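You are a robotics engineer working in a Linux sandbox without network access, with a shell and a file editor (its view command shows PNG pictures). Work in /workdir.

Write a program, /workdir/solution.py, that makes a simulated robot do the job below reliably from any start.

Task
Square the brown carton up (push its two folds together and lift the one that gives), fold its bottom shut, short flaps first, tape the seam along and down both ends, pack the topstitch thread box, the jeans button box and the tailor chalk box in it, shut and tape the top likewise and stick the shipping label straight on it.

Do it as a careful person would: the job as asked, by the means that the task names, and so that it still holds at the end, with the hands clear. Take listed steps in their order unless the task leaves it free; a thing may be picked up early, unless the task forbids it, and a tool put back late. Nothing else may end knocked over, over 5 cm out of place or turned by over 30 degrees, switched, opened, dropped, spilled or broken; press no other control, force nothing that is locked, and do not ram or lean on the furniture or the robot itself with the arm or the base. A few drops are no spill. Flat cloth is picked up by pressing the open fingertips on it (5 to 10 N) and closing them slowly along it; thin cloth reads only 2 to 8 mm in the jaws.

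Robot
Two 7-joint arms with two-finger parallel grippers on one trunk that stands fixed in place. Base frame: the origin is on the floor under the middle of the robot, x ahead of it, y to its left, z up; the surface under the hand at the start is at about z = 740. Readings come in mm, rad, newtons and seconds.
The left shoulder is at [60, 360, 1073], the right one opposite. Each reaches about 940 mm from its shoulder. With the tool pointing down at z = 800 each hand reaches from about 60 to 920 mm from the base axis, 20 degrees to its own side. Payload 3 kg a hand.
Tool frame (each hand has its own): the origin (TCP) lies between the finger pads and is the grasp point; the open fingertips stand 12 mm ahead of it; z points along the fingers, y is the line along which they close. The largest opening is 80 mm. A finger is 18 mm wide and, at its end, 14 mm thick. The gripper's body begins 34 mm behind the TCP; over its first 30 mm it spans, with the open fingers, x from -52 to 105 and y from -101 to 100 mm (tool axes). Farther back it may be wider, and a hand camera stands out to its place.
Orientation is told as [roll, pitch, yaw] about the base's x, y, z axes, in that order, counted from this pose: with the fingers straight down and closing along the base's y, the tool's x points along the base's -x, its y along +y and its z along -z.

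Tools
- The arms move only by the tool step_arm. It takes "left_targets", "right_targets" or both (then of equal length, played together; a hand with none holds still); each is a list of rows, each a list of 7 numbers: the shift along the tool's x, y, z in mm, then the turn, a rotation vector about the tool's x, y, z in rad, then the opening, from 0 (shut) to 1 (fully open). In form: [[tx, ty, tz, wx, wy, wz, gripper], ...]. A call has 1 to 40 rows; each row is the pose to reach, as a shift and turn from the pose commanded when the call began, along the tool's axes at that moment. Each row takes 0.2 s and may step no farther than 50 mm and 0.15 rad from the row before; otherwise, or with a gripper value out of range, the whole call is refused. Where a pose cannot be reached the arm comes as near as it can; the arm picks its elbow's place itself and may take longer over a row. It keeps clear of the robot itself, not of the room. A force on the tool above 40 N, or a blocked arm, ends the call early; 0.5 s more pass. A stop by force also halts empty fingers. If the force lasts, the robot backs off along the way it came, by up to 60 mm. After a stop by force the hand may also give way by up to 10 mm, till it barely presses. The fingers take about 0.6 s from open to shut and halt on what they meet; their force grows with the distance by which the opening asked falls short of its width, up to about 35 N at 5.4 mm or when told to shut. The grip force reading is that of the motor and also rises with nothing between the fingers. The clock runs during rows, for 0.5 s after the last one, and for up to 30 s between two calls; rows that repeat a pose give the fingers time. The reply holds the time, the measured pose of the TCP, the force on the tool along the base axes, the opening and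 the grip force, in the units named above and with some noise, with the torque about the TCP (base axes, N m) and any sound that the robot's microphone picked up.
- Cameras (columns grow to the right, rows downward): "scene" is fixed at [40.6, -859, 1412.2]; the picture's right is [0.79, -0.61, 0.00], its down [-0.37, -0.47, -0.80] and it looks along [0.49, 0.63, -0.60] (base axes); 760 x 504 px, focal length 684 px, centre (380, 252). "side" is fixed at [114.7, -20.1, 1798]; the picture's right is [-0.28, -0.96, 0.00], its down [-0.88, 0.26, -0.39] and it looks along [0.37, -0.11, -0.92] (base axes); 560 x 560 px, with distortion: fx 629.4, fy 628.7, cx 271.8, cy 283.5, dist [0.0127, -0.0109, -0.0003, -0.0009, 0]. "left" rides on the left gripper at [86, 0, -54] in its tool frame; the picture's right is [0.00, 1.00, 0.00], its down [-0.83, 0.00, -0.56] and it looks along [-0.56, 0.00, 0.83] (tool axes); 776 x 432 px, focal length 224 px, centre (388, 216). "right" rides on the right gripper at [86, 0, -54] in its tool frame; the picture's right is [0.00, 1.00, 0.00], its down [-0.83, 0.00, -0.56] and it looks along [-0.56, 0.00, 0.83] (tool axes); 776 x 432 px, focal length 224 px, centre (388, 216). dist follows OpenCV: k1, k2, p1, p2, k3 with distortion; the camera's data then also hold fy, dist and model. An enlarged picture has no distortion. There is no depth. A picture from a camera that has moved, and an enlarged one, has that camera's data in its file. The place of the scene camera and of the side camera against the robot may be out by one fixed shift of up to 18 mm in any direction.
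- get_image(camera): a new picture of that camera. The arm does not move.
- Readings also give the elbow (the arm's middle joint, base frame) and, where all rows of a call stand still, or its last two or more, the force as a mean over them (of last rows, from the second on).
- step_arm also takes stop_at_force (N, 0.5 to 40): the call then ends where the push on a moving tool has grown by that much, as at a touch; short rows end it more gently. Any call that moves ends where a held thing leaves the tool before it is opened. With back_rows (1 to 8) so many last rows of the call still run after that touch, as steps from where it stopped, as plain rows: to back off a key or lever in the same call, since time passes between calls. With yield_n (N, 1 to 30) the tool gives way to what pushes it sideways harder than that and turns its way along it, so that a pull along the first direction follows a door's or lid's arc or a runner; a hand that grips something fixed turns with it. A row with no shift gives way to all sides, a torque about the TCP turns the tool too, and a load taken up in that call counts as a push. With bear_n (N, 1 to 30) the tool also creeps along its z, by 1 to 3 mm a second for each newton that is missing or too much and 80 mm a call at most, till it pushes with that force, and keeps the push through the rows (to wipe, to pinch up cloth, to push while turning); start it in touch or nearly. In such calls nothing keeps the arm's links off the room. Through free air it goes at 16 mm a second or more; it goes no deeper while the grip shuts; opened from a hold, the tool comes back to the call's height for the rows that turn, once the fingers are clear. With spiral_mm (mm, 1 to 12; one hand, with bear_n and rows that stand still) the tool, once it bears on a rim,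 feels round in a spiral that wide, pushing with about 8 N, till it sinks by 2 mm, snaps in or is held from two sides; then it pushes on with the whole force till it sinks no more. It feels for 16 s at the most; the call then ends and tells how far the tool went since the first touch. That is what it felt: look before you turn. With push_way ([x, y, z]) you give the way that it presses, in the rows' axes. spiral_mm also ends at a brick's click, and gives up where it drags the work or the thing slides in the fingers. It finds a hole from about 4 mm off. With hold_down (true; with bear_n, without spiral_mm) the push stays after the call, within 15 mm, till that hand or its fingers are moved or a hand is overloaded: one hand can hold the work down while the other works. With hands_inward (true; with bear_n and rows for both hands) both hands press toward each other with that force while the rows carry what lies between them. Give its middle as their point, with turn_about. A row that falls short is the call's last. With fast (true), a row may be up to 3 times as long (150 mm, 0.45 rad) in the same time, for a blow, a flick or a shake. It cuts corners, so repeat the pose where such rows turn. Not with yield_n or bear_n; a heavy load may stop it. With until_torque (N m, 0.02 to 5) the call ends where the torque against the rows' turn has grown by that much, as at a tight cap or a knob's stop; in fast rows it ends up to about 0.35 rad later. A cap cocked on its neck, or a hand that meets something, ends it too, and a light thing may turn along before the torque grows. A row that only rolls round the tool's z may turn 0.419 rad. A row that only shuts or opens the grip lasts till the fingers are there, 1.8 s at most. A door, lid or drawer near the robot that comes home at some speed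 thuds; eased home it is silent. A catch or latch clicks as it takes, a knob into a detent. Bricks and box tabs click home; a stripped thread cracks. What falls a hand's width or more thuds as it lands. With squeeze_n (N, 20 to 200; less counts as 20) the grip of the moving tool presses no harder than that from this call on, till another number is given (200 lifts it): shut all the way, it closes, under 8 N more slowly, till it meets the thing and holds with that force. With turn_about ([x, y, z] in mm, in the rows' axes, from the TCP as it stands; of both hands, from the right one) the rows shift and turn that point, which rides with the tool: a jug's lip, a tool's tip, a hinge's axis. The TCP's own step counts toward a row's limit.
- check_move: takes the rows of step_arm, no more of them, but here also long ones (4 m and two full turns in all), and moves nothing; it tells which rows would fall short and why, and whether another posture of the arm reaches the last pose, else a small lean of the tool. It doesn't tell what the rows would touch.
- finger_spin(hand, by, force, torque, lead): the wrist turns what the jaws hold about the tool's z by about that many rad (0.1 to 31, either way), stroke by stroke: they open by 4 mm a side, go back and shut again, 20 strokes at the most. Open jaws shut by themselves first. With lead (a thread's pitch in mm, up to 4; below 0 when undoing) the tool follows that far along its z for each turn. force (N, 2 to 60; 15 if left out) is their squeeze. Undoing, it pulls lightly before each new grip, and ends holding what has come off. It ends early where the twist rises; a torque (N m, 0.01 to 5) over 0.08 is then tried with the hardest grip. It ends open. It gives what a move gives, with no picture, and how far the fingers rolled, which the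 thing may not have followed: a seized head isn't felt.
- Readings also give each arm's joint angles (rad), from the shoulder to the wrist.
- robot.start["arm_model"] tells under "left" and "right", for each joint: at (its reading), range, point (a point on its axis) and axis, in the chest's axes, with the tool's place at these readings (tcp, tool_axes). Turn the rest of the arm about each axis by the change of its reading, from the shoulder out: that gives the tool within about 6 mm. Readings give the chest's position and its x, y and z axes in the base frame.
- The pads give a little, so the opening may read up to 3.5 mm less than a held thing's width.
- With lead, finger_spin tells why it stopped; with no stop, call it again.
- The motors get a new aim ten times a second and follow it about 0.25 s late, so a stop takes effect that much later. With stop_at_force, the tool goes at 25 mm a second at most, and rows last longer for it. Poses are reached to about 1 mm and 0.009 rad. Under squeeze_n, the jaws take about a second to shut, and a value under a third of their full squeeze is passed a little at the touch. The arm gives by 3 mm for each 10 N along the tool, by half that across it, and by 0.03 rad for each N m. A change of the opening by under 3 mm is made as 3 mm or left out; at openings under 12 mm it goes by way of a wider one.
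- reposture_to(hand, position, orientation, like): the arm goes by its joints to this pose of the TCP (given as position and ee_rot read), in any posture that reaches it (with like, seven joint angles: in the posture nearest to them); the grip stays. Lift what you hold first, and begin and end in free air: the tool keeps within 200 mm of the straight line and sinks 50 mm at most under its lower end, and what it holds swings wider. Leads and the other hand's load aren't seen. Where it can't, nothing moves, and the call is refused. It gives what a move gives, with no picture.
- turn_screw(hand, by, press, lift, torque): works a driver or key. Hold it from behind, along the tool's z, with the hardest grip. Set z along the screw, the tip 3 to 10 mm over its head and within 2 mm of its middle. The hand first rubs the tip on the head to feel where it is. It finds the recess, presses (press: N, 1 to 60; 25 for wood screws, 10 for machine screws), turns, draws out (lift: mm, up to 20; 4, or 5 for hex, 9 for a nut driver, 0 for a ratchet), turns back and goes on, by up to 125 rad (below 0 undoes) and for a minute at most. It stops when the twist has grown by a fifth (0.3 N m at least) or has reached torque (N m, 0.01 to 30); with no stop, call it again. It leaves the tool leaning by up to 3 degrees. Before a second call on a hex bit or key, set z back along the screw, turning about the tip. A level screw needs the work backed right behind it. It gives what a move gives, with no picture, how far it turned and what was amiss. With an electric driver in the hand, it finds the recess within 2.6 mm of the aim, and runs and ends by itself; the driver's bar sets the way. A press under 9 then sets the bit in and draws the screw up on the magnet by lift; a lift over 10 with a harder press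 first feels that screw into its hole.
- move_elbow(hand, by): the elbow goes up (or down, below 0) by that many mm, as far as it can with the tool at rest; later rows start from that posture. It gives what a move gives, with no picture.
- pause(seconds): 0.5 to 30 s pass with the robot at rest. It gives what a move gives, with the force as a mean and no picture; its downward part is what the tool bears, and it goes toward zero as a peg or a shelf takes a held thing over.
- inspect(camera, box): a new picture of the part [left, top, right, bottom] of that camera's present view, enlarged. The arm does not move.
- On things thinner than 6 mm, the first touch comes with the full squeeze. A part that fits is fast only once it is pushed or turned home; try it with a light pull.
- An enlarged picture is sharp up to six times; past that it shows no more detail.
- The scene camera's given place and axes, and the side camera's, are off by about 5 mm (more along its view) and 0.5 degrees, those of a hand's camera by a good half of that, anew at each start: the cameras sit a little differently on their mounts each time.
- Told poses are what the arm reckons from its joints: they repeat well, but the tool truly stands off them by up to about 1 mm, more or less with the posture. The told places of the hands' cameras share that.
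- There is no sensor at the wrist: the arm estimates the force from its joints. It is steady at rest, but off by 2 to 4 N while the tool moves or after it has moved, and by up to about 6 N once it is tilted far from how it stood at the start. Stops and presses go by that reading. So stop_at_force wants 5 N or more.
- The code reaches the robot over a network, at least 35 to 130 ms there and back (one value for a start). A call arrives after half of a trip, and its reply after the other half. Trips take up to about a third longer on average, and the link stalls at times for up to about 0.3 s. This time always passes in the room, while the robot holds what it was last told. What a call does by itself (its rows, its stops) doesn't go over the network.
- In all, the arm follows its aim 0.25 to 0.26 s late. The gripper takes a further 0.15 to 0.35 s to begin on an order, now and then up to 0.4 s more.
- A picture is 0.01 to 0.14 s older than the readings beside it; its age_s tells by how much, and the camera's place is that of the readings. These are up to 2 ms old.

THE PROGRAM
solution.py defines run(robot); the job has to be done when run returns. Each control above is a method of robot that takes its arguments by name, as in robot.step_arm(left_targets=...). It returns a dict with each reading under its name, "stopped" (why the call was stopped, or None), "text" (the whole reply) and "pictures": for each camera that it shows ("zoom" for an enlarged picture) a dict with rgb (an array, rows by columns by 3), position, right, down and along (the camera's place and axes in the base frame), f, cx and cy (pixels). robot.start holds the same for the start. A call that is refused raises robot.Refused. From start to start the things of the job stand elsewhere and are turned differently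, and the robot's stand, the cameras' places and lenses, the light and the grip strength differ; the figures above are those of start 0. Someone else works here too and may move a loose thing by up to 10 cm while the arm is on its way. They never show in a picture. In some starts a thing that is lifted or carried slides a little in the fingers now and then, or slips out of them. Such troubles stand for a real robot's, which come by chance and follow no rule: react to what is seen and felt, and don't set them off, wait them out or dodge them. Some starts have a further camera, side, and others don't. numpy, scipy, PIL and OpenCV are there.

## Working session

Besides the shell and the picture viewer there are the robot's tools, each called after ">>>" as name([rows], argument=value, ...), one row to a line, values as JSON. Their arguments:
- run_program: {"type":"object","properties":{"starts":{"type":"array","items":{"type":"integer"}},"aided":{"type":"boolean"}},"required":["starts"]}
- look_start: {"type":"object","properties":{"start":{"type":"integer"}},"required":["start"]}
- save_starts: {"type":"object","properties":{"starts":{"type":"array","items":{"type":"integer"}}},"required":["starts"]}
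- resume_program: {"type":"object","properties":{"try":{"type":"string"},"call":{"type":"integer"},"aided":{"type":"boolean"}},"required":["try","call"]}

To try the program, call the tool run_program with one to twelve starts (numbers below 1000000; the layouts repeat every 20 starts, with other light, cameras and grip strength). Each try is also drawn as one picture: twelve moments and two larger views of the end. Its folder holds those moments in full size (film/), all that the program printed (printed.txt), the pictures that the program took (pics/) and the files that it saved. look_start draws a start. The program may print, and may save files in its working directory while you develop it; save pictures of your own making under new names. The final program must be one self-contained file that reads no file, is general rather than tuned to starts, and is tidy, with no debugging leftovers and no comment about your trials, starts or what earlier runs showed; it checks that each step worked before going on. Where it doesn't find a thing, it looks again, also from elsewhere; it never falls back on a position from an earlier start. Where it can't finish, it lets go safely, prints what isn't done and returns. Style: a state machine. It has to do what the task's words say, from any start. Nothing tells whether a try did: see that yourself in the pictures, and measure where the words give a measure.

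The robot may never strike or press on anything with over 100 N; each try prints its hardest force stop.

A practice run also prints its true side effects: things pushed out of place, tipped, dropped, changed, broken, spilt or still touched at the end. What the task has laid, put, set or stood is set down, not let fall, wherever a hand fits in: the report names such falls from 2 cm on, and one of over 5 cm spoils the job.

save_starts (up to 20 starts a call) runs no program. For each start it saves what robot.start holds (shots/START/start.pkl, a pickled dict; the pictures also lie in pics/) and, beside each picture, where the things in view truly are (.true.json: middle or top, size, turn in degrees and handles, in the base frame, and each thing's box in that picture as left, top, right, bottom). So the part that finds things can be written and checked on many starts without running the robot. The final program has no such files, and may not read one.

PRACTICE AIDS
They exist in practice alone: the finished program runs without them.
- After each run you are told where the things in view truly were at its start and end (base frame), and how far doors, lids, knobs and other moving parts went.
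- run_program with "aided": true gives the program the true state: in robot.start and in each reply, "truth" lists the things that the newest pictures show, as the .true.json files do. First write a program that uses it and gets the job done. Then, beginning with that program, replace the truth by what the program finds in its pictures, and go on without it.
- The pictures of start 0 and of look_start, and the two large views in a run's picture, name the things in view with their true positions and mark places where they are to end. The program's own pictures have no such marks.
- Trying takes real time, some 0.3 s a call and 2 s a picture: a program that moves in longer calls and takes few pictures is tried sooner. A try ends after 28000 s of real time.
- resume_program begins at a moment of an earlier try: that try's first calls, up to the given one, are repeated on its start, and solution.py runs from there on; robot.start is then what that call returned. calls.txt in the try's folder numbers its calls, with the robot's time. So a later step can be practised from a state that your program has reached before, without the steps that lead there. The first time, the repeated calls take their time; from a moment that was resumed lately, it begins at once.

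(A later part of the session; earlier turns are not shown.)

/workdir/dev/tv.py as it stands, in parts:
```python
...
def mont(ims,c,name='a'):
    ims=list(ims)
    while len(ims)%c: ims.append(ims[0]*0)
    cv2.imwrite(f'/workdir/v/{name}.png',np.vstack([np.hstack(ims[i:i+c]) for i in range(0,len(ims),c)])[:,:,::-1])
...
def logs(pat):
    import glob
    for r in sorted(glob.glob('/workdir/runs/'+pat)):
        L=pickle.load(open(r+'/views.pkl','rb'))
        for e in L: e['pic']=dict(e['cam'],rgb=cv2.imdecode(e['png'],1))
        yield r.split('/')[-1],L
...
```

```bash
cd /workdir; sed -n 1,330p src/e_job.py
```

```text
# ---------------------------------------------------------------- the job

Carton = namedtuple("Carton", "place skew short long")      # flap angles: at -x and +x, at -y and +y; inward counts up
FINDERS = {"gun": find_gun, "label": find_label, "flat": find_flat,
           **{name: lambda view, xs, ys, name=name: find_good(view, name, xs, ys) for name in GOODS}}
# Where the cameras look from: the hand, the point on the table from its near right corner, and the azimuth.
STATIONS = (("left", (250, 920), 0), ("right", (250, 330), 0), ("left", (260, 830), -110), ("right", (230, 600), 100),
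            ("left", (330, 700), -30), ("right", (330, 450), 45))


def around(place, radius):
    return (place.x - radius, place.x + radius), (place.y - radius, place.y + radius)


def corners(xs, ys, hs=(0, 80)):
    return grid(xs, ys, np.add(hs, TABLE_Z))


class Job:
    """A state machine. Each state looks, does one step and names the next state; most come back to check their work."""

    def __init__(self, robot):
        self.arms = Arms(robot)
        self.cameras = Cameras(self.arms)
        self.table = self.gun_home = self.gun_park = self.squaring_place = self.work_place = None
        self.things = {}                # the last known places of what lies on the table
        self.held = {}                  # for a hand: the thing in it, and where it can be put down
        self.stance, self.taped, self.packed = BOTTOM_UP, False, []
        self.carton_place, self.last_look = None, None

    def run(self):
        state, visits = "survey", {}
        while state != "done":
            key = (state, self.stance, len(self.packed))
            visits[key] = visits.get(key, 0) + 1
            if visits[key] > 7:
                print(f"Not done: the step '{state}' kept failing, and the steps after it are left out.")
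                break
            try:
                state = getattr(self, state)()
            except Setback as reason:
                print(f"{state}: {reason}")
                self.let_go()
        self.let_go()

    def let_go(self):
        """Puts down what the hands hold and takes them clear."""
        for step in (self.back_off, self.put_down, lambda: self.arms.rise(*HANDS)):
            try:
                step()
            except Setback as reason:
                print(f"letting go: {reason}")

    def back_off(self):
        self.arms.sync(*HANDS)
        for hand in HANDS:
            p, R, opening = self.arms.aim[hand]
            if p[2] < HIGH - 30 and hand not in self.held:
                self.arms.grip(hand, max(opening, min(80, self.arms.width(hand) + 14)))
                self.arms.go(hand, Pose(p - 50 * R[:, 2] + 15 * Z), speed=60)

    def put_down(self):
        for hand, (name, place) in list(self.held.items()):
            self.arms.rise(hand)
            if name == "gun":
                self.put_gun(place)
            elif name in GOODS:
                self.set_good(name, place, 0)

    # ------------------------------------------------------------ looking

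    def blocks(self, *left_out):
        return [block for name, place in self.things.items() if name not in left_out for block in blocks_of(name, place)]

    def view_from(self, hand, point, azimuth):
        """Goes to a station. Gives its view and the part of the table that this covers."""
        target = self.table.moved(*point)
        self.arms.travel(hand, look_pose(target.world((0, 0, 0)), azimuth, 72, 460))
        xs, ys = around(target, 330)
        xs = (self.table.x - 60, xs[1])
        ys = (max(ys[0], self.table.y - 30), min(ys[1], self.table.y + TABLE_WIDTH + 30))
        return self.cameras.view(hand, corners(xs, ys, [0])), xs, ys

    def stand_aside(self, hand):
        self.arms.travel(hand, look_pose(vec(480, 420 * SIDE[hand] - 130, TABLE_Z), 0, 72, 460))

    def search(self, name):
        """Looks for a thing all over the table."""
        for hand in HANDS:
            self.stand_aside(hand)
        for hand, point, azimuth in STATIONS:
            found = FINDERS[name](*self.view_from(hand, point, azimuth))
            self.stand_aside(hand)
            if found:
                self.things[name] = found.place
                return found.place
        raise Setback(f"the {name} is nowhere to be seen")

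    def close_look(self, name, hand, hover):
        """Brings a hand over a thing, to the pose that `hover` gives for its place, till it is seen to be there."""
        for _ in range(4):
            place = self.things[name]
            self.arms.travel(hand, hover(place))
            xs, ys = around(place, 200)
            found = FINDERS[name](self.cameras.view(hand), xs, ys)
            self.things[name] = found.place.facing(place.yaw, 180 if name in GOODS else 360) if found else self.search(name)
            if found and self.things[name].near(place, 15, 8):
                return self.things[name]
        raise Setback(f"the {name} does not stay where it was seen")

    def both_views(self, middle, radius, height):
        """Views of a thing on the table from its near left and its near right."""
        points = corners(*around(middle, radius), (0, height))
        for hand in HANDS:
            self.arms.travel(hand, look_pose(middle.world((0, 0, height / 2)), -60 * SIDE[hand], 55, 500 - height / 4))
        return [self.cameras.view(hand, points) for hand in HANDS]

    def remembered(self, look):
        """The result of a look, which is taken anew only if an arm has moved since."""
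        if self.last_look is None or self.last_look[:2] != (look, self.arms.moves):
            result = look()
            self.last_look = (look, self.arms.moves, result)
        return self.last_look[2]

    def see_flat(self):
        middle = self.things["flat"].moved(75)
        views = self.both_views(middle, 260, 0)
        found = best_of(find_flat(view, *around(middle, 330)) for view in views)
        self.things["flat"] = fit(views, flat_model, found.place, (5, 5, 3)).place if found else self.search("flat")
        return self.things["flat"].facing(-90, 360)

    def see_tube(self):
        """The place of the lying carton and the angle at which its short walls stand."""
        views = self.both_views(self.things["flat"].moved(30), 200, 160)
        found = self.find_tube(views)
        self.things["flat"] = found[0]
        return found

    def see_carton(self):
        views = self.both_views(self.carton_place, 170, self.stance.top + FLAP)
        carton = self.find_carton(views)
        self.carton_place = carton.place
        return carton

    # ------------------------------------------------------------ states: getting ready

    def survey(self):
        self.stand_aside("left")
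        for x, y in ((400, -330), (470, -420), (360, -250)):
            if self.table is None:
                self.arms.travel("right", look_pose(vec(x, y, TABLE_Z), 0, 76, 480))
                self.table = find_table(self.cameras.view("right"))
        if self.table is None:
            raise Setback("the edges of the table are not to be seen")
        sightings = []
        for count, (hand, point, azimuth) in enumerate(STATIONS):
            if count >= 4 and {name for _, name, _ in sightings} == set(FINDERS):
                break
            if count >= 2:
                self.stand_aside(HANDS[hand == "left"])
            view, xs, ys = self.view_from(hand, point, azimuth)
            sightings += [(hand, name, found) for name, find in FINDERS.items() if (found := find(view, xs, ys))]
            if "leaflet" not in self.things and hand == "right":
                leaflet = find_leaflet(self.cameras.view(hand), (self.table.x + 280, self.table.x + 640),
                                       (self.table.y + 50, self.table.y + TABLE_WIDTH - 50))
                self.things.update({"leaflet": leaflet} if leaflet else {})
        best = {name: found.place for _, name, found in sorted(sightings, key=lambda s: s[2].score * s[2].matches[0].share)}
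        if set(best) != set(FINDERS):
            raise Setback(f"not found: {', '.join(set(FINDERS) - set(best))}")
        sightings = [(hand, name, found) for hand, name, found in sightings if found.place.distance(best[name]) < 20]
        pads = {hand: find_pads(picture, pose.p, pose.R) for hand, (picture, pose) in self.cameras.first.items()}
        self.cameras.mounts, places = calibrate(sightings, pads)
        self.things.update(places)
        return "park_gun"

    def park_gun(self):
        """The gun lies too near the carton for the right hand to work; it waits at the end of the table."""
        places = [Place(self.table.x + x, max(self.table.y + y, -790), 5) for x, y in grid(span(180, 330, 15), (105, 125))]
        outline_of_gun = np.vstack([footprint(-155, 155, -65, 65), hand_points(GUN_GRIP)])
        self.gun_park, _ = roomiest(places, outline_of_gun, self.blocks("gun"),
                                    lambda place: 0.05 * place.distance(Place(500, -800, 0)))
        self.take_gun()
        self.put_gun(self.gun_park)
        return "place_flat"

    def take_gun(self):
        def hover(place):
            return placed(only("right", shifted(GUN_GRIP, 140 * Z)), place)[0]["right"]

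        place = self.close_look("gun", "right", lambda place: hover(place)._replace(opening=80))
        self.gun_home = self.gun_home or place
        self.arms.move(placed(only("right", shifted(GUN_GRIP, 50 * Z)), place))
        if self.arms.move(placed(only("right", GUN_GRIP), place), stop_at_force=10):
            raise Setback("the fingers came down on something")
        if not 18 < self.arms.grip("right", 0, squeeze_n=200) < 26:
            raise Setback("the fingers missed the handle of the gun")
        self.held["right"] = ("gun", place)
        self.arms.by("right", 45 * Z, speed=100)

    def put_gun(self, place):
        grip = GUN_GRIP._replace(opening=None)
        height = self.arms.aim["right"].p[2] - TABLE_Z - grip.p[2]
        self.arms.move(placed(only("right", shifted(grip, height * Z), shifted(grip, 15 * Z)), place), speed=150, spin=23)
        self.arms.move(placed(only("right", shifted(grip, -5 * Z)), place), speed=25, stop_at_force=6)
        self.arms.grip("right", GUN_GRIP.opening)
        del self.held["right"]
        self.things["gun"] = place
        self.arms.rise("right")

    # ------------------------------------------------------------ states: setting the carton up

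    def fit_for_squaring(self, place):
        on_table = place.world(grid((-110, 260), [-50], [0]))[:, 0].min() > self.table.x + 25
        pinch = placed(only("left", tube_pinch(90, 35)), place)[0]["left"]
        return on_table and wrist_room(pinch) > 230 and 400 < place.x < 630 and place.y < -95 and abs(place.yaw + 90) < 21

    def place_flat(self):
        flat, room = self.remembered(self.see_flat), squaring_room()
        if self.fit_for_squaring(flat) and clearance(flat.world(room), self.blocks()) > 9:
            return "square_up"
        places = list(filter(self.fit_for_squaring,
                             map(Place._make, grid(span(420, 610, 10), span(-300, -110, 10), span(-105, -75, 5)))))

        def cost(place):
            return 0.05 * place.distance(Place(485, -190, 0)) + 0.15 * abs(place.yaw + 90) + 0.01 * place.distance(flat)

        goal, gap = roomiest(places, room, self.blocks(), cost)
        if gap < 14:
            goal, _ = roomiest(places, room, self.blocks(*GOODS), cost)
            self.clear_goods(goal.world(room))
        if flat.near(goal, 6, 2):
            return "square_up"
        self.drag_flat(flat, goal.facing(flat.yaw, 360))
        return "place_flat"

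    def drag_flat(self, start, goal):
        """Presses on the flat carton with both hands and slides it, by way of a place where it has room to turn."""
        start, goal = start.moved(75), goal.moved(75)
        points = np.vstack([FLAT_FOOTPRINT, swept([flat_press(180)])]) - 75 * X

        def merit(via):
            route = [a.toward(b, part) for a, b in ((start, via), (via, goal)) for part in (0.25, 0.5, 0.75, 1)]
            gap = min(clearance(place.world(points), self.blocks()) for place in route)
            return min(gap, 15) - 0.05 * (via.distance(start) + via.distance(goal)) - 0.01 * via.distance(middle)

        middle = start.toward(goal, 0.5)
        vias = [Place(middle.x + x, middle.y + y, middle.yaw) for x, y in grid(span(-100, 100, 20), span(-100, 100, 20))]
        route = [start, max((via for via in vias if via.x > self.table.x + 60), key=merit), goal]
        for places in ([route] if abs(goal.yaw - start.yaw) < 55 else [route[:2], route[1:]]):
            press = flat_press(90 - (places[0].yaw + places[-1].yaw) / 2)

            def at(place, up):
                return placed([{hand: shifted(pose, up * Z) for hand, pose in press.items()}], place.moved(-75))

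            self.arms.move(at(places[0], 150) + at(places[0], 9))
            self.arms.move(at(places[0], 9) * 9, bear_n=8)
            depth = np.mean([self.arms.aim[hand].p[2] for hand in HANDS]) - TABLE_Z - 24
            self.note("pressed", depth, self.arms.force("left"), self.arms.force("right"))
            ways = [way for a, b in zip(places, places[1:]) for part in (0.25, 0.5, 0.75, 1)
                    for way in at(a.toward(b, part), depth)]
            self.arms.move(ways, speed=50, spin=14, bear_n=8)
            self.arms.move(at(places[-1], 150))
            self.things["flat"] = places[-1].moved(-75)

    def square_up(self):
        place, angle = self.remembered(self.see_tube)
        if angle > 85:
            return "stand_up"
        stop, pusher, out = fold_stop(angle), fold_pusher(angle), vec(cos(angle), 0, sin(angle))
        ways = [{"left": shifted(stop, vec(-5 - back * (9 + angle), 0, up)), "right": shifted(pusher, 11 * out + up * Z)}
                for back, up in ((1, 150), (0.3, 25), (0, 0))]
        self.arms.move(placed(ways[:2], place))
        self.arms.sync(*HANDS)
        if self.arms.move(placed(ways[2:], place), stop_at_force=10):
            raise Setback("the fingers came down on something")
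        self.arms.move(placed(only("left", stop), place), speed=25)
        if angle > 10:
            self.arms.move(placed(only("right", pusher), place), speed=15)
        elif not self.arms.move(placed(only("right", shifted(pusher, -16 * X)), place), speed=10, stop_at_force=6):
            raise Setback("the folds were not felt")
        touch = place.local(self.arms.aim["right"].p)
        rising = [a for a in (2.8, 5.5, 7, 12, 18, 25, 35) if a > angle]
        self.arms.move(placed(lift_fold(touch, angle, rising), place), speed=18)
        self.note("35", self.arms.force("left"), self.arms.force("right"))
        if self.arms.force("right") @ place.axes[:, 0] > 24:
            self.arms.move(placed(lift_fold(touch, angle, rising[::-1] + [angle]), place), speed=25)
            raise Setback("the fold did not give")
        rising = [a for a in span(42, 84, 7) if a > angle] or [84]
        self.arms.move(placed(lift_fold(touch, angle, rising), place), speed=22, spin=14)
        self.note("84", self.arms.force("left"), self.arms.force("right"))
        self.arms.by("left", place.axes @ vec(-25, 0, 30), speed=25)
        self.arms.by("left", place.axes @ vec(-130, 0, 230))
        # The creases spring back by half, so the walls are pressed as far past square as they will go.
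        corner = place.local(self.arms.aim["right"].p)
        self.arms.move(placed(bend_over(corner, 87, span(90, 125, 5)), place), speed=28)
        self.arms.move(placed(bend_over(corner, 87, span(130, 148, 6)), place), speed=18, stop_at_force=22)
        self.arms.pause(CREASE_TIME)
        self.note("bent", self.arms.force("right"), TR["right wall"]["now"])
        self.arms.move(placed(bend_over(place.local(self.arms.aim["right"].p), 135, span(130, 95, 7)), place), speed=35)
        self.arms.by("right", 30 * Z, speed=30)
        return "square_up"

    def choose_work_place(self):
        """Where the standing carton has room for being turned, taped and, bottom up, turned over."""
        yaws = [ALONG] if self.stance == BOTTOM_UP else [ALONG + 9, ALONG + 18]
        places = [place for place in map(Place._make, grid(span(430, 610, 10), span(-340, -210, 10), yaws))
                  if place.x > self.table.x + 125 and clear_of_shoulder(place, self.stance)]
        if self.stance == UPRIGHT:
            gun_and_hand = self.gun_home.world(np.vstack([footprint(-155, 155, -65, 65), hand_points(GUN_GRIP)]))
            places = [place for place in places
                      if clearance(gun_and_hand, [Block(place, LENGTH + 5, WIDTH + 5, UPRIGHT.top)]) > 12] or places
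        self.work_place, _ = roomiest(places, taping_room(self.stance), self.blocks(),
                                      lambda place: 0.08 * place.distance(Place(490, -272, 0)) + 0.3 * (place.yaw - ALONG))

    def stand_up(self):
        """Takes the open carton by a bottom flap and stands it on its top flaps."""
        self.choose_work_place()
        place, angle = self.remembered(self.see_tube)
        if angle <= 85:
            return "square_up"
        pinches = [placed(only("left", tube_pinch(angle, slant)), place)[0]["left"] for slant in (15, 25, 35)]
        pinch = next((pose for pose in pinches if wrist_room(pose) > 240), pinches[-1])
        self.stand_aside("right")
        self.arms.go("left", shifted(pinch, 140 * Z - 50 * pinch.R[:, 2]), shifted(pinch, -45 * pinch.R[:, 2]))
        self.arms.go("left", pinch, speed=50)
        if not 1 < self.arms.grip("left", 0, squeeze_n=200) < 7:
            raise Setback("the fingers missed the flap")
        goal = self.work_place._replace(yaw=ACROSS)
```

```bash
cd /workdir; sed -n 331,640p src/e_job.py; cat dev/tv.py dev/build dev/t7.py
```

```text
        middle = vec(WIDTH / 2 * cos(angle), 0, 1 + WIDTH / 2 * sin(angle))
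        arm, R = place.local(pinch.p) - middle, place.axes.T @ pinch.R
        poses = []
        for part, pitch, h in ((0, 0, 103), (0.1, 15, 135), (0.3, 30, 165), (0.6, 60, 178), (0.8, 90, 170), (1, 90, 170),
                               (1, 90, 136)):
            there = place.moved(middle[0]).toward(goal, part)
            poses.append(Pose(there.world(h * Z + rot(X, -pitch) @ arm), there.axes @ rot(X, -pitch) @ R))
        self.arms.go("left", *poses, speed=80, spin=23)
        self.arms.by("left", -22 * Z, speed=25, stop_at_force=5)
        self.arms.grip("left", 40)
        self.carton_place = goal
        del self.things["flat"]
        return "short_flaps"

    # ------------------------------------------------------------ states: shutting and taping an end

    def bring(self, carton, goal):
        """Takes the standing carton by a flap and brings it to the goal."""
        start, end = carton.place, goal.facing(carton.place.yaw)
        halfway = start.toward(end, 0.5)
        if max(carton.short) < 25:
            way, distance, hinge, angles, yaw = X, LENGTH / 2, SHORT_HINGE, carton.short, 90
        else:
            way, distance, hinge, angles, yaw = Y, WIDTH / 2, LONG_HINGE, carton.long, 0
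        far = int((halfway.axes @ way)[0] > 0)
        out, angle = way * (2 * far - 1), angles[far]
        pinch = Pose(out * distance + Z * (self.stance.middle + hinge + 61), down(wrap(yaw, 180, 55 - halfway.yaw)), 0)
        wide = shifted(pinch, 14 * min(0, sin(angle)) * Z - 36 * sin(angle) * out)._replace(opening=min(80, 40 + abs(angle)))
        self.stand_aside("left")
        self.arms.travel("right", placed(only("right", shifted(wide, 110 * Z)), start)[0]["right"])
        self.arms.move(placed(only("right", wide), start), speed=80)
        self.arms.move(placed(only("right", Pose((wide.p + 2 * pinch.p) / 3, None, 24), pinch), start), speed=25)
        if not 1 < self.arms.grip("right", 0, squeeze_n=200) < 7:
            raise Setback("the fingers missed the flap")
        lift = 14 * Z * (self.stance == BOTTOM_UP)
        self.arms.by("right", lift, speed=40)
        self.arms.move([way for part in np.linspace(0, 1, 7)[1:]
                        for way in placed(only("right", shifted(pinch, lift)), start.toward(end, part))], speed=75, spin=18)
        if lift.any():
            self.arms.by("right", -lift - 5 * Z, speed=25, stop_at_force=5)
        self.arms.grip("right", 44)
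        self.carton_place = goal

    def seen_at(self, goal, distance, angle):
        """The carton if it stands at the goal; otherwise it is brought there."""
        carton = self.remembered(self.see_carton)
        if carton.place.near(goal, distance, angle):
            return carton
        self.bring(carton, goal)
        return None

    def short_flaps(self):
        """Both are bent far past flat, so that they spring back to flat and no farther."""
        if min(self.remembered(self.see_carton).short) > 86:
            return "long_flaps"
        carton = self.seen_at(self.work_place._replace(yaw=ACROSS), 40, 14)
        if carton:
            start = min(carton.short)
            ways = [short_flap_way(self.stance, start, 100, 30), short_flap_way(self.stance, start, 0, 12)]
            self.arms.move(placed(ways, carton.place))
            ways = [short_flap_way(self.stance, angle) for angle in span(start, 167, 11)]
            self.arms.move(placed(ways, carton.place), speed=40)
            self.note("short", self.arms.force("left"), self.arms.force("right"), self.flaps())
            self.arms.pause(CREASE_TIME)
            ways = [short_flap_way(self.stance, angle) for angle in span(167, 75, 13)]
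            self.arms.move(placed(ways + [short_flap_way(self.stance, 75, 120, 40)], carton.place), speed=70)
        return "short_flaps"

    def long_flaps(self):
        if min(self.remembered(self.see_carton).long) > 35:
            return "tape"
        carton = self.seen_at(self.work_place, 15, 5)
        if carton:
            start = min(carton.long) - 3
            ways = [long_flap_way(self.stance, start, 110, 40), long_flap_way(self.stance, start, 0, 12 - 0.4 * min(0, start))]
            self.arms.move(placed(ways, carton.place))
            self.arms.move(placed([long_flap_way(self.stance, angle) for angle in span(start, 97, 11)], carton.place), speed=35)
            self.note("long", self.arms.force("left"), self.arms.force("right"), self.flaps())
            self.arms.pause(CREASE_TIME)
            ways = [long_flap_way(self.stance, angle) for angle in span(97, 20, 20)]
            self.arms.move(placed(ways + [long_flap_way(self.stance, 20, 80, 40)], carton.place), speed=75)
        return "long_flaps"

    def tape(self):
        carton = self.remembered(self.see_carton)
        if self.taped and min(carton.long) > 84:
            return "turn_over" if self.stance == BOTTOM_UP else "label"
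        if min(carton.long) <= 35:
            return "long_flaps"
        self.taped = False
        self.take_gun()
        self.arms.by("right", 170 * Z, speed=125)
        self.run_tape(carton.place)
        self.put_gun(self.gun_park if self.stance == BOTTOM_UP else self.gun_home)
        return "tape"

    def run_tape(self, place):
        arms, stance, fix = self.arms, self.stance, np.zeros(3)

        def gun(*stops):
            return placed([{"right": shifted(gun_way(stance, *stop)["right"], fix)} for stop in stops], place)

        def left(*poses):
            return placed(only("left", *poses), place)

        def roller():
            p, R, _ = arms.pose("right")
            return place.local(p + R @ ROLLER)

        arms.move(gun(TAPE_APPROACH[0]), speed=125, spin=23)
        arms.move(left(flap_press(stance, 110), flap_press(stance, 50)))
        arms.move(left(flap_press(stance, 6)), speed=30)
        arms.move(left(flap_press(stance, -5)), speed=15)
        arms.move(gun(*TAPE_APPROACH[1:]), speed=100)
        arms.pause()
        self.note("start", roller(), arms.force("right"), arms.force("left"))
        arms.heard = ""
        arms.move(gun(TAPE_FAR_END[0]), speed=10)
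        self.note("wall", roller(), arms.force("right"), arms.force("left"))
        arms.move(gun(*TAPE_FAR_END[1:]), speed=20)
        self.note("top", roller(), arms.force("right"), arms.force("left"))
        arms.by("left", 40 * Z, speed=50)
        arms.move(left(shifted(flap_press(stance, 55), 170 * Y), edge_hold(stance, 70, 110)))
        arms.move(gun(*TAPE_TOP), speed=30, spin=11)
        self.note("near", roller(), arms.force("right"))
        arms.move(left(edge_hold(stance, 60, 30), edge_hold(stance, 8)), speed=80)
        arms.move(left(edge_hold(stance, -11)), speed=15)
        arms.move(gun(*TAPE_NEAR_END), speed=20, spin=14)
        self.note("down", roller(), arms.force("right"), arms.force("left"))
        arms.move(gun(*TAPE_CUT), speed=20, spin=9)
        self.taped = "rip" in arms.heard and "snap" in arms.heard
        arms.move([{**left(edge_hold(stance, 30))[0], **gun((-165, 40, 30))[0]}], speed=75)
        arms.move([{**left(edge_hold(stance, 110, 120))[0], **gun((-60, 80, 10, -150))[0]}], speed=150)

    # ------------------------------------------------------------ states: turning over and packing

    def turn_over(self):
        place = self.remembered(self.see_carton).place
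        first = placed([clamp_way(QUARTERS[0].start + 130 * Z, 0, 0, 140)], place)[0]
        for hand in HANDS:
            self.arms.travel(hand, first[hand], CLAMP_POSTURES[hand])
        for quarter in QUARTERS:
            def before(half):
                return placed([clamp_way(quarter.start, quarter.yaws[0], quarter.roll, half)], place)

            def after(half):
                return placed([clamp_way(quarter.end - Z, quarter.yaws[1], quarter.roll + 90, half)], place)

            self.arms.move(before(97), speed=110)
            self.arms.move(before(CLAMP), speed=25)
            self.note("clamp", self.arms.force("left"), self.arms.force("right"))
            self.arms.move(placed(quarter_turn(quarter), place), speed=70, spin=20)
            self.note("rolled", self.arms.force("left"), self.arms.force("right"))
            self.arms.move(after(CLAMP) + after(97), speed=28)
        last = QUARTERS[-1]
        self.arms.move(placed([clamp_way(last.end + 190 * Z, last.yaws[1], 180, 180)], place))
        self.carton_place = place.moved(*last.end[:2], last.yaws[1]).moved(-50)
        self.stance, self.taped = UPRIGHT, False
        self.choose_work_place()
        return "flare"

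    def flare(self):
        """The long flaps are bent outward to make room for the hand that packs."""
        carton = self.remembered(self.see_carton)
        if max(carton.long) < -28:
            return "pack"
        start = max(carton.long) + 12
        self.arms.move(placed([long_flap_way(UPRIGHT, start, up, inner=True) for up in (130, 50)], carton.place))
        self.arms.move(placed([long_flap_way(UPRIGHT, start, inner=True)], carton.place), speed=75)
        self.arms.move(placed([long_flap_way(UPRIGHT, a, inner=True) for a in span(start, -75, 11)], carton.place), speed=32)
        self.note("flare", self.arms.force("left"), self.arms.force("right"), self.flaps())
        self.arms.pause(CREASE_TIME)
        ways = [long_flap_way(UPRIGHT, a, inner=True) for a in span(-75, -20, 14)]
        self.arms.move(placed(ways + [long_flap_way(UPRIGHT, -20, 80, inner=True)], carton.place), speed=70)
        return "flare"

    def pack(self):
        """The boxes go one on another in the middle, where the short flaps pass them."""
        waiting = [name for name in GOODS if name not in self.packed]
        if not waiting:
            return "short_flaps"
        carton = self.seen_at(self.work_place._replace(yaw=ACROSS), 40, 14)
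        if not carton:
            return "pack"
        name = waiting[0]
        self.stand_aside("right")
        place, offset = self.grip_good(name)
        floor = 4 + sum(GOODS[other].size[2] for other in self.packed)
        self.set_good(name, carton.place.moved(turn=-90).moved(-offset * 0), floor, offset)
        self.packed.append(name)
        del self.things[name]
        return "pack"

    def best_grip(self, name, place):
        """The yaw and offset of the grip on a box that has the most room, and that room."""
        blocks = self.blocks(name) + ([Block(self.carton_place, 240, 260, 180)] if self.carton_place else [])
        way = heading("left", place.world((0, 0, 0)))
        options = []
        for turn, offset in product((0, 180), (0, -8, 8, -16, 16)):
            there = place.moved(turn=turn).facing(way - 43, 360)
            if abs(there.yaw - way + 43) < 145:
                gap = clearance(there.world(hand_points(good_grip(name, offset))), blocks)
                options.append((min(gap, 12) - 0.2 * abs(offset) - 0.01 * abs(there.yaw + 110), there, offset, gap))
        return max(options)[1:]

    def grip_good(self, name):
        def hover(place):
            there = self.best_grip(name, place)[0]
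            return placed(only("left", shifted(good_grip(name), 150 * Z)._replace(opening=80)), there)[0]["left"]

        place, offset, gap = self.best_grip(name, self.close_look(name, "left", hover))
        if gap < 4:
            self.slide_good(name, np.empty((0, 3)))
            raise Setback(f"the {name} had to be slid free first")
        grip = good_grip(name, offset)
        self.arms.move(placed(only("left", shifted(grip, 100 * Z), shifted(grip, 25 * Z)), place))
        if self.arms.move(placed(only("left", grip), place), stop_at_force=8):
            raise Setback("the fingers came down on something")
        if abs(self.arms.grip("left", 0, squeeze_n=20) - GOODS[name].size[1] + 1) > 4:
            raise Setback(f"the fingers missed the {name}")
        self.held["left"] = (name, place)
        self.arms.by("left", 200 * Z, speed=125)
        return place, offset

    def set_good(self, name, place, floor, offset=0):
        grip = shifted(good_grip(name, offset), floor * Z)._replace(opening=None)
        over = placed(only("left", shifted(grip, (205 - floor) * Z)), place)[0]["left"]
        start = self.held["left"][1]
        halfway = Pose((self.arms.aim["left"].p + over.p) / 2, down((start.yaw + place.yaw) / 2) @ rot(Y, 15))
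        self.arms.go("left", halfway, over, speed=150, spin=28)
        self.arms.move(placed(only("left", shifted(grip, 15 * Z)), place), speed=75)
        self.arms.move(placed(only("left", shifted(grip, -6 * Z)), place), speed=15, stop_at_force=5)
        self.note("set", name, place.local(self.arms.pose("left").p) - grip.p, self.arms.width("left"))
        self.arms.grip("left", GOODS[name].size[1] + 16)
        del self.held["left"]
        self.arms.by("left", 210 * Z, speed=125)

    def clear_goods(self, room):
        for name in GOODS:
            if name in self.things and clearance(room, blocks_of(name, self.things[name])) < 12:
                self.slide_good(name, room)

    def slide_good(self, name, room):
        """Presses on the top of a box and slides it out of the room, to where it can be gripped."""
        length, width, height = GOODS[name].size
        place, blocks = self.things[name], self.blocks(name)
        body = footprint(-length / 2, length / 2, -width / 2, width / 2)
        presses = [Pose(vec(0, 0, height + 12), down(turn), 24) for turn in (0, 90, 180, 270)]
        way = heading("left", place.world((0, 0, 0)))
        options = []
        for x, y in grid(span(-120, 120, 20), span(-120, 120, 20)):
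            goal = Place(place.x + x, place.y + y, place.yaw)
            if self.table.x + 70 < goal.x < 640 and goal.y < self.table.y + TABLE_WIDTH - 70:
                route = [place.toward(goal, part) for part in (0.3, 0.6, 1)]
                gaps = (min(clearance(there.world(body), blocks) for there in route) + 5, self.best_grip(name, goal)[2],
                        clearance(room, blocks_of(name, goal)) - 8 if len(room) else 100)
                options.append((min(*gaps, 12) - 0.02 * np.hypot(x, y), goal))
        goal = max(options)[1]
        press = max((pose for turn, pose in zip((0, 90, 180, 270), presses) if abs(wrap(place.yaw + turn - way + 43)) < 145),
                    key=lambda pose: min(clearance(there.world(hand_points(pose)), blocks) for there in (place, goal)))
        self.arms.travel("left", placed(only("left", shifted(press, 150 * Z)), place)[0]["left"])
        self.arms.move(placed(only("left", shifted(press, 5 * Z)), place))
        self.arms.move(placed(only("left", press), place) * 6, speed=25, bear_n=7)
        self.arms.by("left", vec(goal.x - place.x, goal.y - place.y, 0), speed=40, bear_n=7)
        self.arms.by("left", 100 * Z)
        self.things[name] = goal

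    # ------------------------------------------------------------ states: the label

    def label(self):
        carton = self.remembered(self.see_carton)
        self.stand_aside("right")
        place = self.close_look("label", "left", lambda place: look_pose(place.world((0, 0, FEEDER_HEIGHT)), place.yaw, 72, 220))
        R = label_hold(42)
        under = Pose(vec(12 - LABEL_SIZE[0] / 2, 0, FEEDER_HEIGHT) - 12 * R[:, 2], R, 26)
        self.arms.travel("left", placed(only("left", shifted(under, vec(-50, 0, 120))), place)[0]["left"], LABEL_POSTURE)
        self.arms.move(placed(only("left", shifted(under, -40 * X)), place), speed=100)
        self.arms.move(placed(only("left", under), place), speed=40)
        ways = only("left", shifted(under, 8 * Z), shifted(under, vec(2, 0, 11))._replace(opening=14),
                    shifted(under, vec(5, 0, 16))._replace(opening=0))
        self.arms.move(placed(ways, place), speed=15, squeeze_n=200)
        self.arms.grip("left", 0)
        self.arms.by("left", place.axes @ vec(6, 0, 44), speed=20)
        self.arms.by("left", 110 * Z, speed=50)
        self.arms.move(placed(only("left", LABEL_LAYING[0]), carton.place), speed=100, spin=17)
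        self.arms.move(placed(only("left", *LABEL_LAYING[1:]), carton.place), speed=25)
        self.arms.grip("left", 16)
        self.arms.move(placed(only("left", *LABEL_RETREAT), carton.place), speed=18)
        self.arms.by("left", carton.place.axes @ vec(20, 50, 80))
        return "press_label"

    def press_label(self):
        carton = self.remembered(self.see_carton)
        self.stand_aside("right")
        spots = [Pose(LABEL_MIDDLE + (x, 0, 12), down(0), 36) for x in (0, 40, -40)]
        self.arms.move(placed(only("left", shifted(spots[0], 80 * Z)), carton.place))
        for spot in spots:
            self.arms.move(placed(only("left", shifted(spot, 8 * Z)), carton.place), speed=100)
            self.arms.move(placed(only("left", shifted(spot, -8 * Z)), carton.place), speed=15, stop_at_force=8)
            self.arms.by("left", 12 * Z)
        self.remembered(self.see_carton)
        return "done"

    def note(self, *words):
        pass


def run(robot):
    Job(robot).run()
import pickle,sys,time
for f in ('a_geom','b_vision'): exec(open(f'/workdir/src/{f}.py').read())
np.set_printoptions(precision=1,suppress=True,linewidth=170)
M0=np.zeros(6)
def err(f,t,dy=0,per=360):
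    if f is None: return 'NONE'.ljust(22)
    return '%5.1f %5.1f %5.1f s%.2f'%(f.place.x-t['centre'][0],f.place.y-t['centre'][1],wrap(f.place.yaw-t['yaw']-dy,per),f.score)
def draw(view,model,vals,im=None,col=(0,255,0)):
    im=view.picture['rgb'].copy() if im is None else im
    for u,v in Wire(view,model,np.array(vals,float)).pixels(np.array(vals,float)): cv2.circle(im,(int(u*16),int(v*16)),10,col,-1,cv2.LINE_AA,4)
    return im
def mont(ims,c,name='a'):
    ims=list(ims)
    while len(ims)%c: ims.append(ims[0]*0)
    cv2.imwrite(f'/workdir/v/{name}.png',np.vstack([np.hstack(ims[i:i+c]) for i in range(0,len(ims),c)])[:,:,::-1])
def data():
    for s in range(20,40):
        if s!=37: yield s,pickle.load(open(f'/workdir/data/s{s}.pkl','rb'))

def logs(pat):
    import glob
    for r in sorted(glob.glob('/workdir/runs/'+pat)):
        L=pickle.load(open(r+'/views.pkl','rb'))
        for e in L: e['pic']=dict(e['cam'],rgb=cv2.imdecode(e['png'],1))
        yield r.split('/')[-1],L
def true_things(T):
    P = lambda n, dy=0: Place(*T[n]["centre"][:2], T[n]["yaw"] + dy) if n in T else None
    return dict(gun=P("red tape gun"), label=P("shipping label", 90), flat=P("brown carton"), **{n: P(n) for n in GOODS})
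def r1(v,n=1): return np.round(np.array(v,float),n).tolist()
def diff(a, b, per=360): return r1([a.x - b.x, a.y - b.y, wrap(a.yaw - b.yaw, per)]) if a and b else None
#!/usr/bin/env python3
# build [final] [stop=a,b] [truth=1] [maxfail=n] [resume=runs/xxx:call]
import sys,re,pickle,py_compile
o=dict(a.split('=') if '=' in a else (a,1) for a in sys.argv[1:])
s=''.join(open(f'/workdir/src/{f}.py').read() for f in ('a_geom','b_vision','c_arms','d_paths','e_job'))
if 'final' in o:
    s=re.sub(r'\n +self\.note\(.*','',s).replace('''
    def note(self, *words):
        pass
''','')
else:
    states=sorted(set(re.findall(r'return "(\w+)"',s)+re.findall(r'else "(\w+)"\n',s)+['survey'])-{'done'})
    res='None'
    if 'resume' in o:
        d,n=o['resume'].split(':'); S=pickle.load(open(f'/workdir/runs/{d}/snap.pkl','rb')); res='(%s,%s)'%(n,re.sub(r",'survey':<function.*?0x\w+>",'',S[max(k for k in S if k<=int(n))]))
    s+='\nSTATES=%r; STOP=%r; TRUTH=%s; MAXFAIL=%s; RESUME=%s\n'%(states,o.get('stop','').split(','),o.get('truth',0),o.get('maxfail',2),res)+open('/workdir/src/z_dev.py').read()
if 'exp' in o: s+=open('/workdir/dev/%s.py'%o['exp']).read()
open('/workdir/solution.py','w').write(s); 
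try: compile(s,'solution.py','exec')
except SyntaxError as e: print('SYNTAX',e.lineno,e.msg,(e.text or '')[:150])
exec(open('/workdir/dev/tv.py').read())
for f in ('c_arms','d_paths','e_job'): exec(open(f'/workdir/src/{f}.py').read())
LAY={s:{k:Place(*map(float,v)) for k,v in l.items()} for s,l in pickle.load(open('data/lay.pkl','rb')).items()}
print(wrist_room(placed(only('left',LABEL_RETREAT[-1]),Place(461,-273.5,19.2))[0]['left']))
for s,l in LAY.items():
    j=Job.__new__(Job); j.table=l['table']; j.things={k:v for k,v in l.items() if k not in('table','flat','gun')}; j.gun_home=l['gun']; out=[]
    for st in (BOTTOM_UP,UPRIGHT):
        j.stance=st
        if st==UPRIGHT: [j.things.pop(n) for n in GOODS]
        j.choose_work_place(); out+=[r1(j.work_place,0),round(clearance(j.work_place.world(taping_room(st)),j.blocks()))]
    print(s%20,*out,round(clearance(j.gun_home.world(np.vstack([footprint(-155, 155, -65, 65), hand_points(GUN_GRIP)])),[Block(j.work_place, LENGTH + 5, WIDTH + 5, UPRIGHT.top)])))
```

```bash
cd /workdir; cat > dev/t20.py <<'E'
exec(open('/workdir/dev/tv.py').read())
r,L=next(logs('062*'))
print([(e['n'],e['state'],e['pic']['rgb'].shape[:2],round(e['pic']['f'])) for e in L])
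sel=[e for e in L if e['n'] in (102,103,130,131,201,202,305,306)]
mont([cv2.resize(e['pic']['rgb'],(500,420),interpolation=cv2.INTER_AREA) for e in sel],4)
e=sel[0]
for k,v in e['truth'].items():
    if 'flap' in k or 'wall' in k or 'carton' in k: print(k,v)
E
python3 dev/t20.py
```

```text
[(102, 'long_flaps', (432, 776), 349), (103, 'long_flaps', (432, 776), 352), (120, 'long_flaps', (432, 776), 349), (121, 'long_flaps', (432, 776), 350), (130, 'long_flaps', (432, 776), 349), (131, 'long_flaps', (432, 776), 350), (133, 'tape', (432, 776), 224), (173, 'tape', (432, 776), 349), (174, 'tape', (432, 776), 350), (190, 'flare', (432, 776), 373), (191, 'flare', (432, 776), 376), (201, 'flare', (432, 776), 373), (202, 'flare', (432, 776), 376), (218, 'pack', (432, 776), 373), (219, 'pack', (432, 776), 376), (222, 'pack', (432, 776), 224), (239, 'pack', (432, 776), 373), (240, 'pack', (432, 776), 374), (243, 'pack', (432, 776), 224), (259, 'pack', (432, 776), 373), (260, 'pack', (432, 776), 374), (263, 'pack', (432, 776), 224), (279, 'short_flaps', (432, 776), 374), (280, 'short_flaps', (432, 776), 374), (289, 'short_flaps', (432, 776), 373), (290, 'short_flaps', (432, 776), 376), (305, 'long_flaps', (432, 776), 374), (306, 'long_flaps', (432, 776), 374), (315, 'long_flaps', (432, 776), 373), (316, 'long_flaps', (432, 776), 374), (318, 'tape', (432, 776), 224), (358, 'tape', (432, 776), 372), (359, 'tape', (432, 776), 376), (362, 'label', (432, 776), 224)]
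brown carton {'name': 'brown carton', 'centre': [414.0, -266.0, 866.0], 'size': [220.0, 101.0, 4.0], 'yaw': -91.0, 'tilt': 90, 'foot_top_z': [816.0, 917.0]}
front bottom flap {'name': 'brown carton front bottom flap', 'centre': [414.0, -266.0, 955.0], 'handles': [[414.0, -231.0, 985.0]], 'moves': 'turns', 'axis': [0.01, 1.0, 0.0], 'pivot': [414.0, -266.0, 917.0], 'now': 0.0, 'shut_open': [90.0, 0.0]}
left bottom flap {'name': 'brown carton left bottom flap', 'centre': [491.0, -194.0, 909.0], 'handles': [[515.0, -224.0, 906.0]], 'moves': 'turns', 'axis': [1.0, -0.02, 0.0], 'pivot': [492.0, -156.0, 913.0], 'now': 96.0, 'shut_open': [90.0, 0.0]}
right bottom flap {'name': 'brown carton right bottom flap', 'centre': [490.0, -342.0, 909.0], 'handles': [[467.0, -312.0, 905.0]], 'moves': 'turns', 'axis': [-1.0, 0.02, 0.0], 'pivot': [489.0, -379.0, 913.0], 'now': 96.8, 'shut_open': [90.0, 0.0]}
back bottom flap {'name': 'brown carton back bottom flap', 'centre': [567.0, -269.0, 955.0], 'handles': [[567.0, -304.0, 985.0]], 'moves': 'turns', 'axis': [-0.01, -1.0, 0.0], 'pivot': [568.0, -269.0, 917.0], 'now': 0.1, 'shut_open': [90.0, 0.0]}
right wall {'name': 'brown carton right wall', 'centre': [490.0, -379.0, 866.0], 'moves': 'turns', 'axis': [0.0, 0.0, 1.0], 'pivot': [414.0, -376.0, 866.0], 'now': 89.6, 'shut_open': [90.0, 0.0]}
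left wall {'name': 'brown carton left wall', 'centre': [492.0, -156.0, 866.0], 'moves': 'turns', 'axis': [0.0, 0.0, 1.0], 'pivot': [567.0, -159.0, 866.0], 'now': 89.6, 'shut_open': [90.0, 0.0]}
back wall {'name': 'brown carton back wall', 'centre': [568.0, -269.0, 866.0], 'moves': 'turns', 'axis': [0.0, 0.0, 1.0], 'pivot': [564.0, -379.0, 866.0], 'now': 90.4, 'shut_open': [90.0, 0.0]}
right top flap {'name': 'brown carton right top flap', 'centre': [489.0, -379.0, 782.0], 'handles': [[489.0, -379.0, 752.0]], 'moves': 'turns', 'axis': [1.0, -0.02, 0.0], 'pivot': [489.0, -379.0, 820.0], 'now': -0.0, 'shut_open': [90.0, 0.0]}
left top flap {'name': 'brown carton left top flap', 'centre': [492.0, -156.0, 782.0], 'handles': [[492.0, -156.0, 752.0]], 'moves': 'turns', 'axis': [-1.0, 0.02, 0.0], 'pivot': [492.0, -156.0, 820.0], 'now': 0.0, 'shut_open': [90.0, 0.0]}
front top flap {'name': 'brown carton front top flap', 'centre': [414.0, -266.0, 778.0], 'handles': [[414.0, -266.0, 748.0]], 'moves': 'turns', 'axis': [-0.01, -1.0, 0.0], 'pivot': [414.0, -266.0, 816.0], 'now': 0.5, 'shut_open': [90.0, 0.0]}
```

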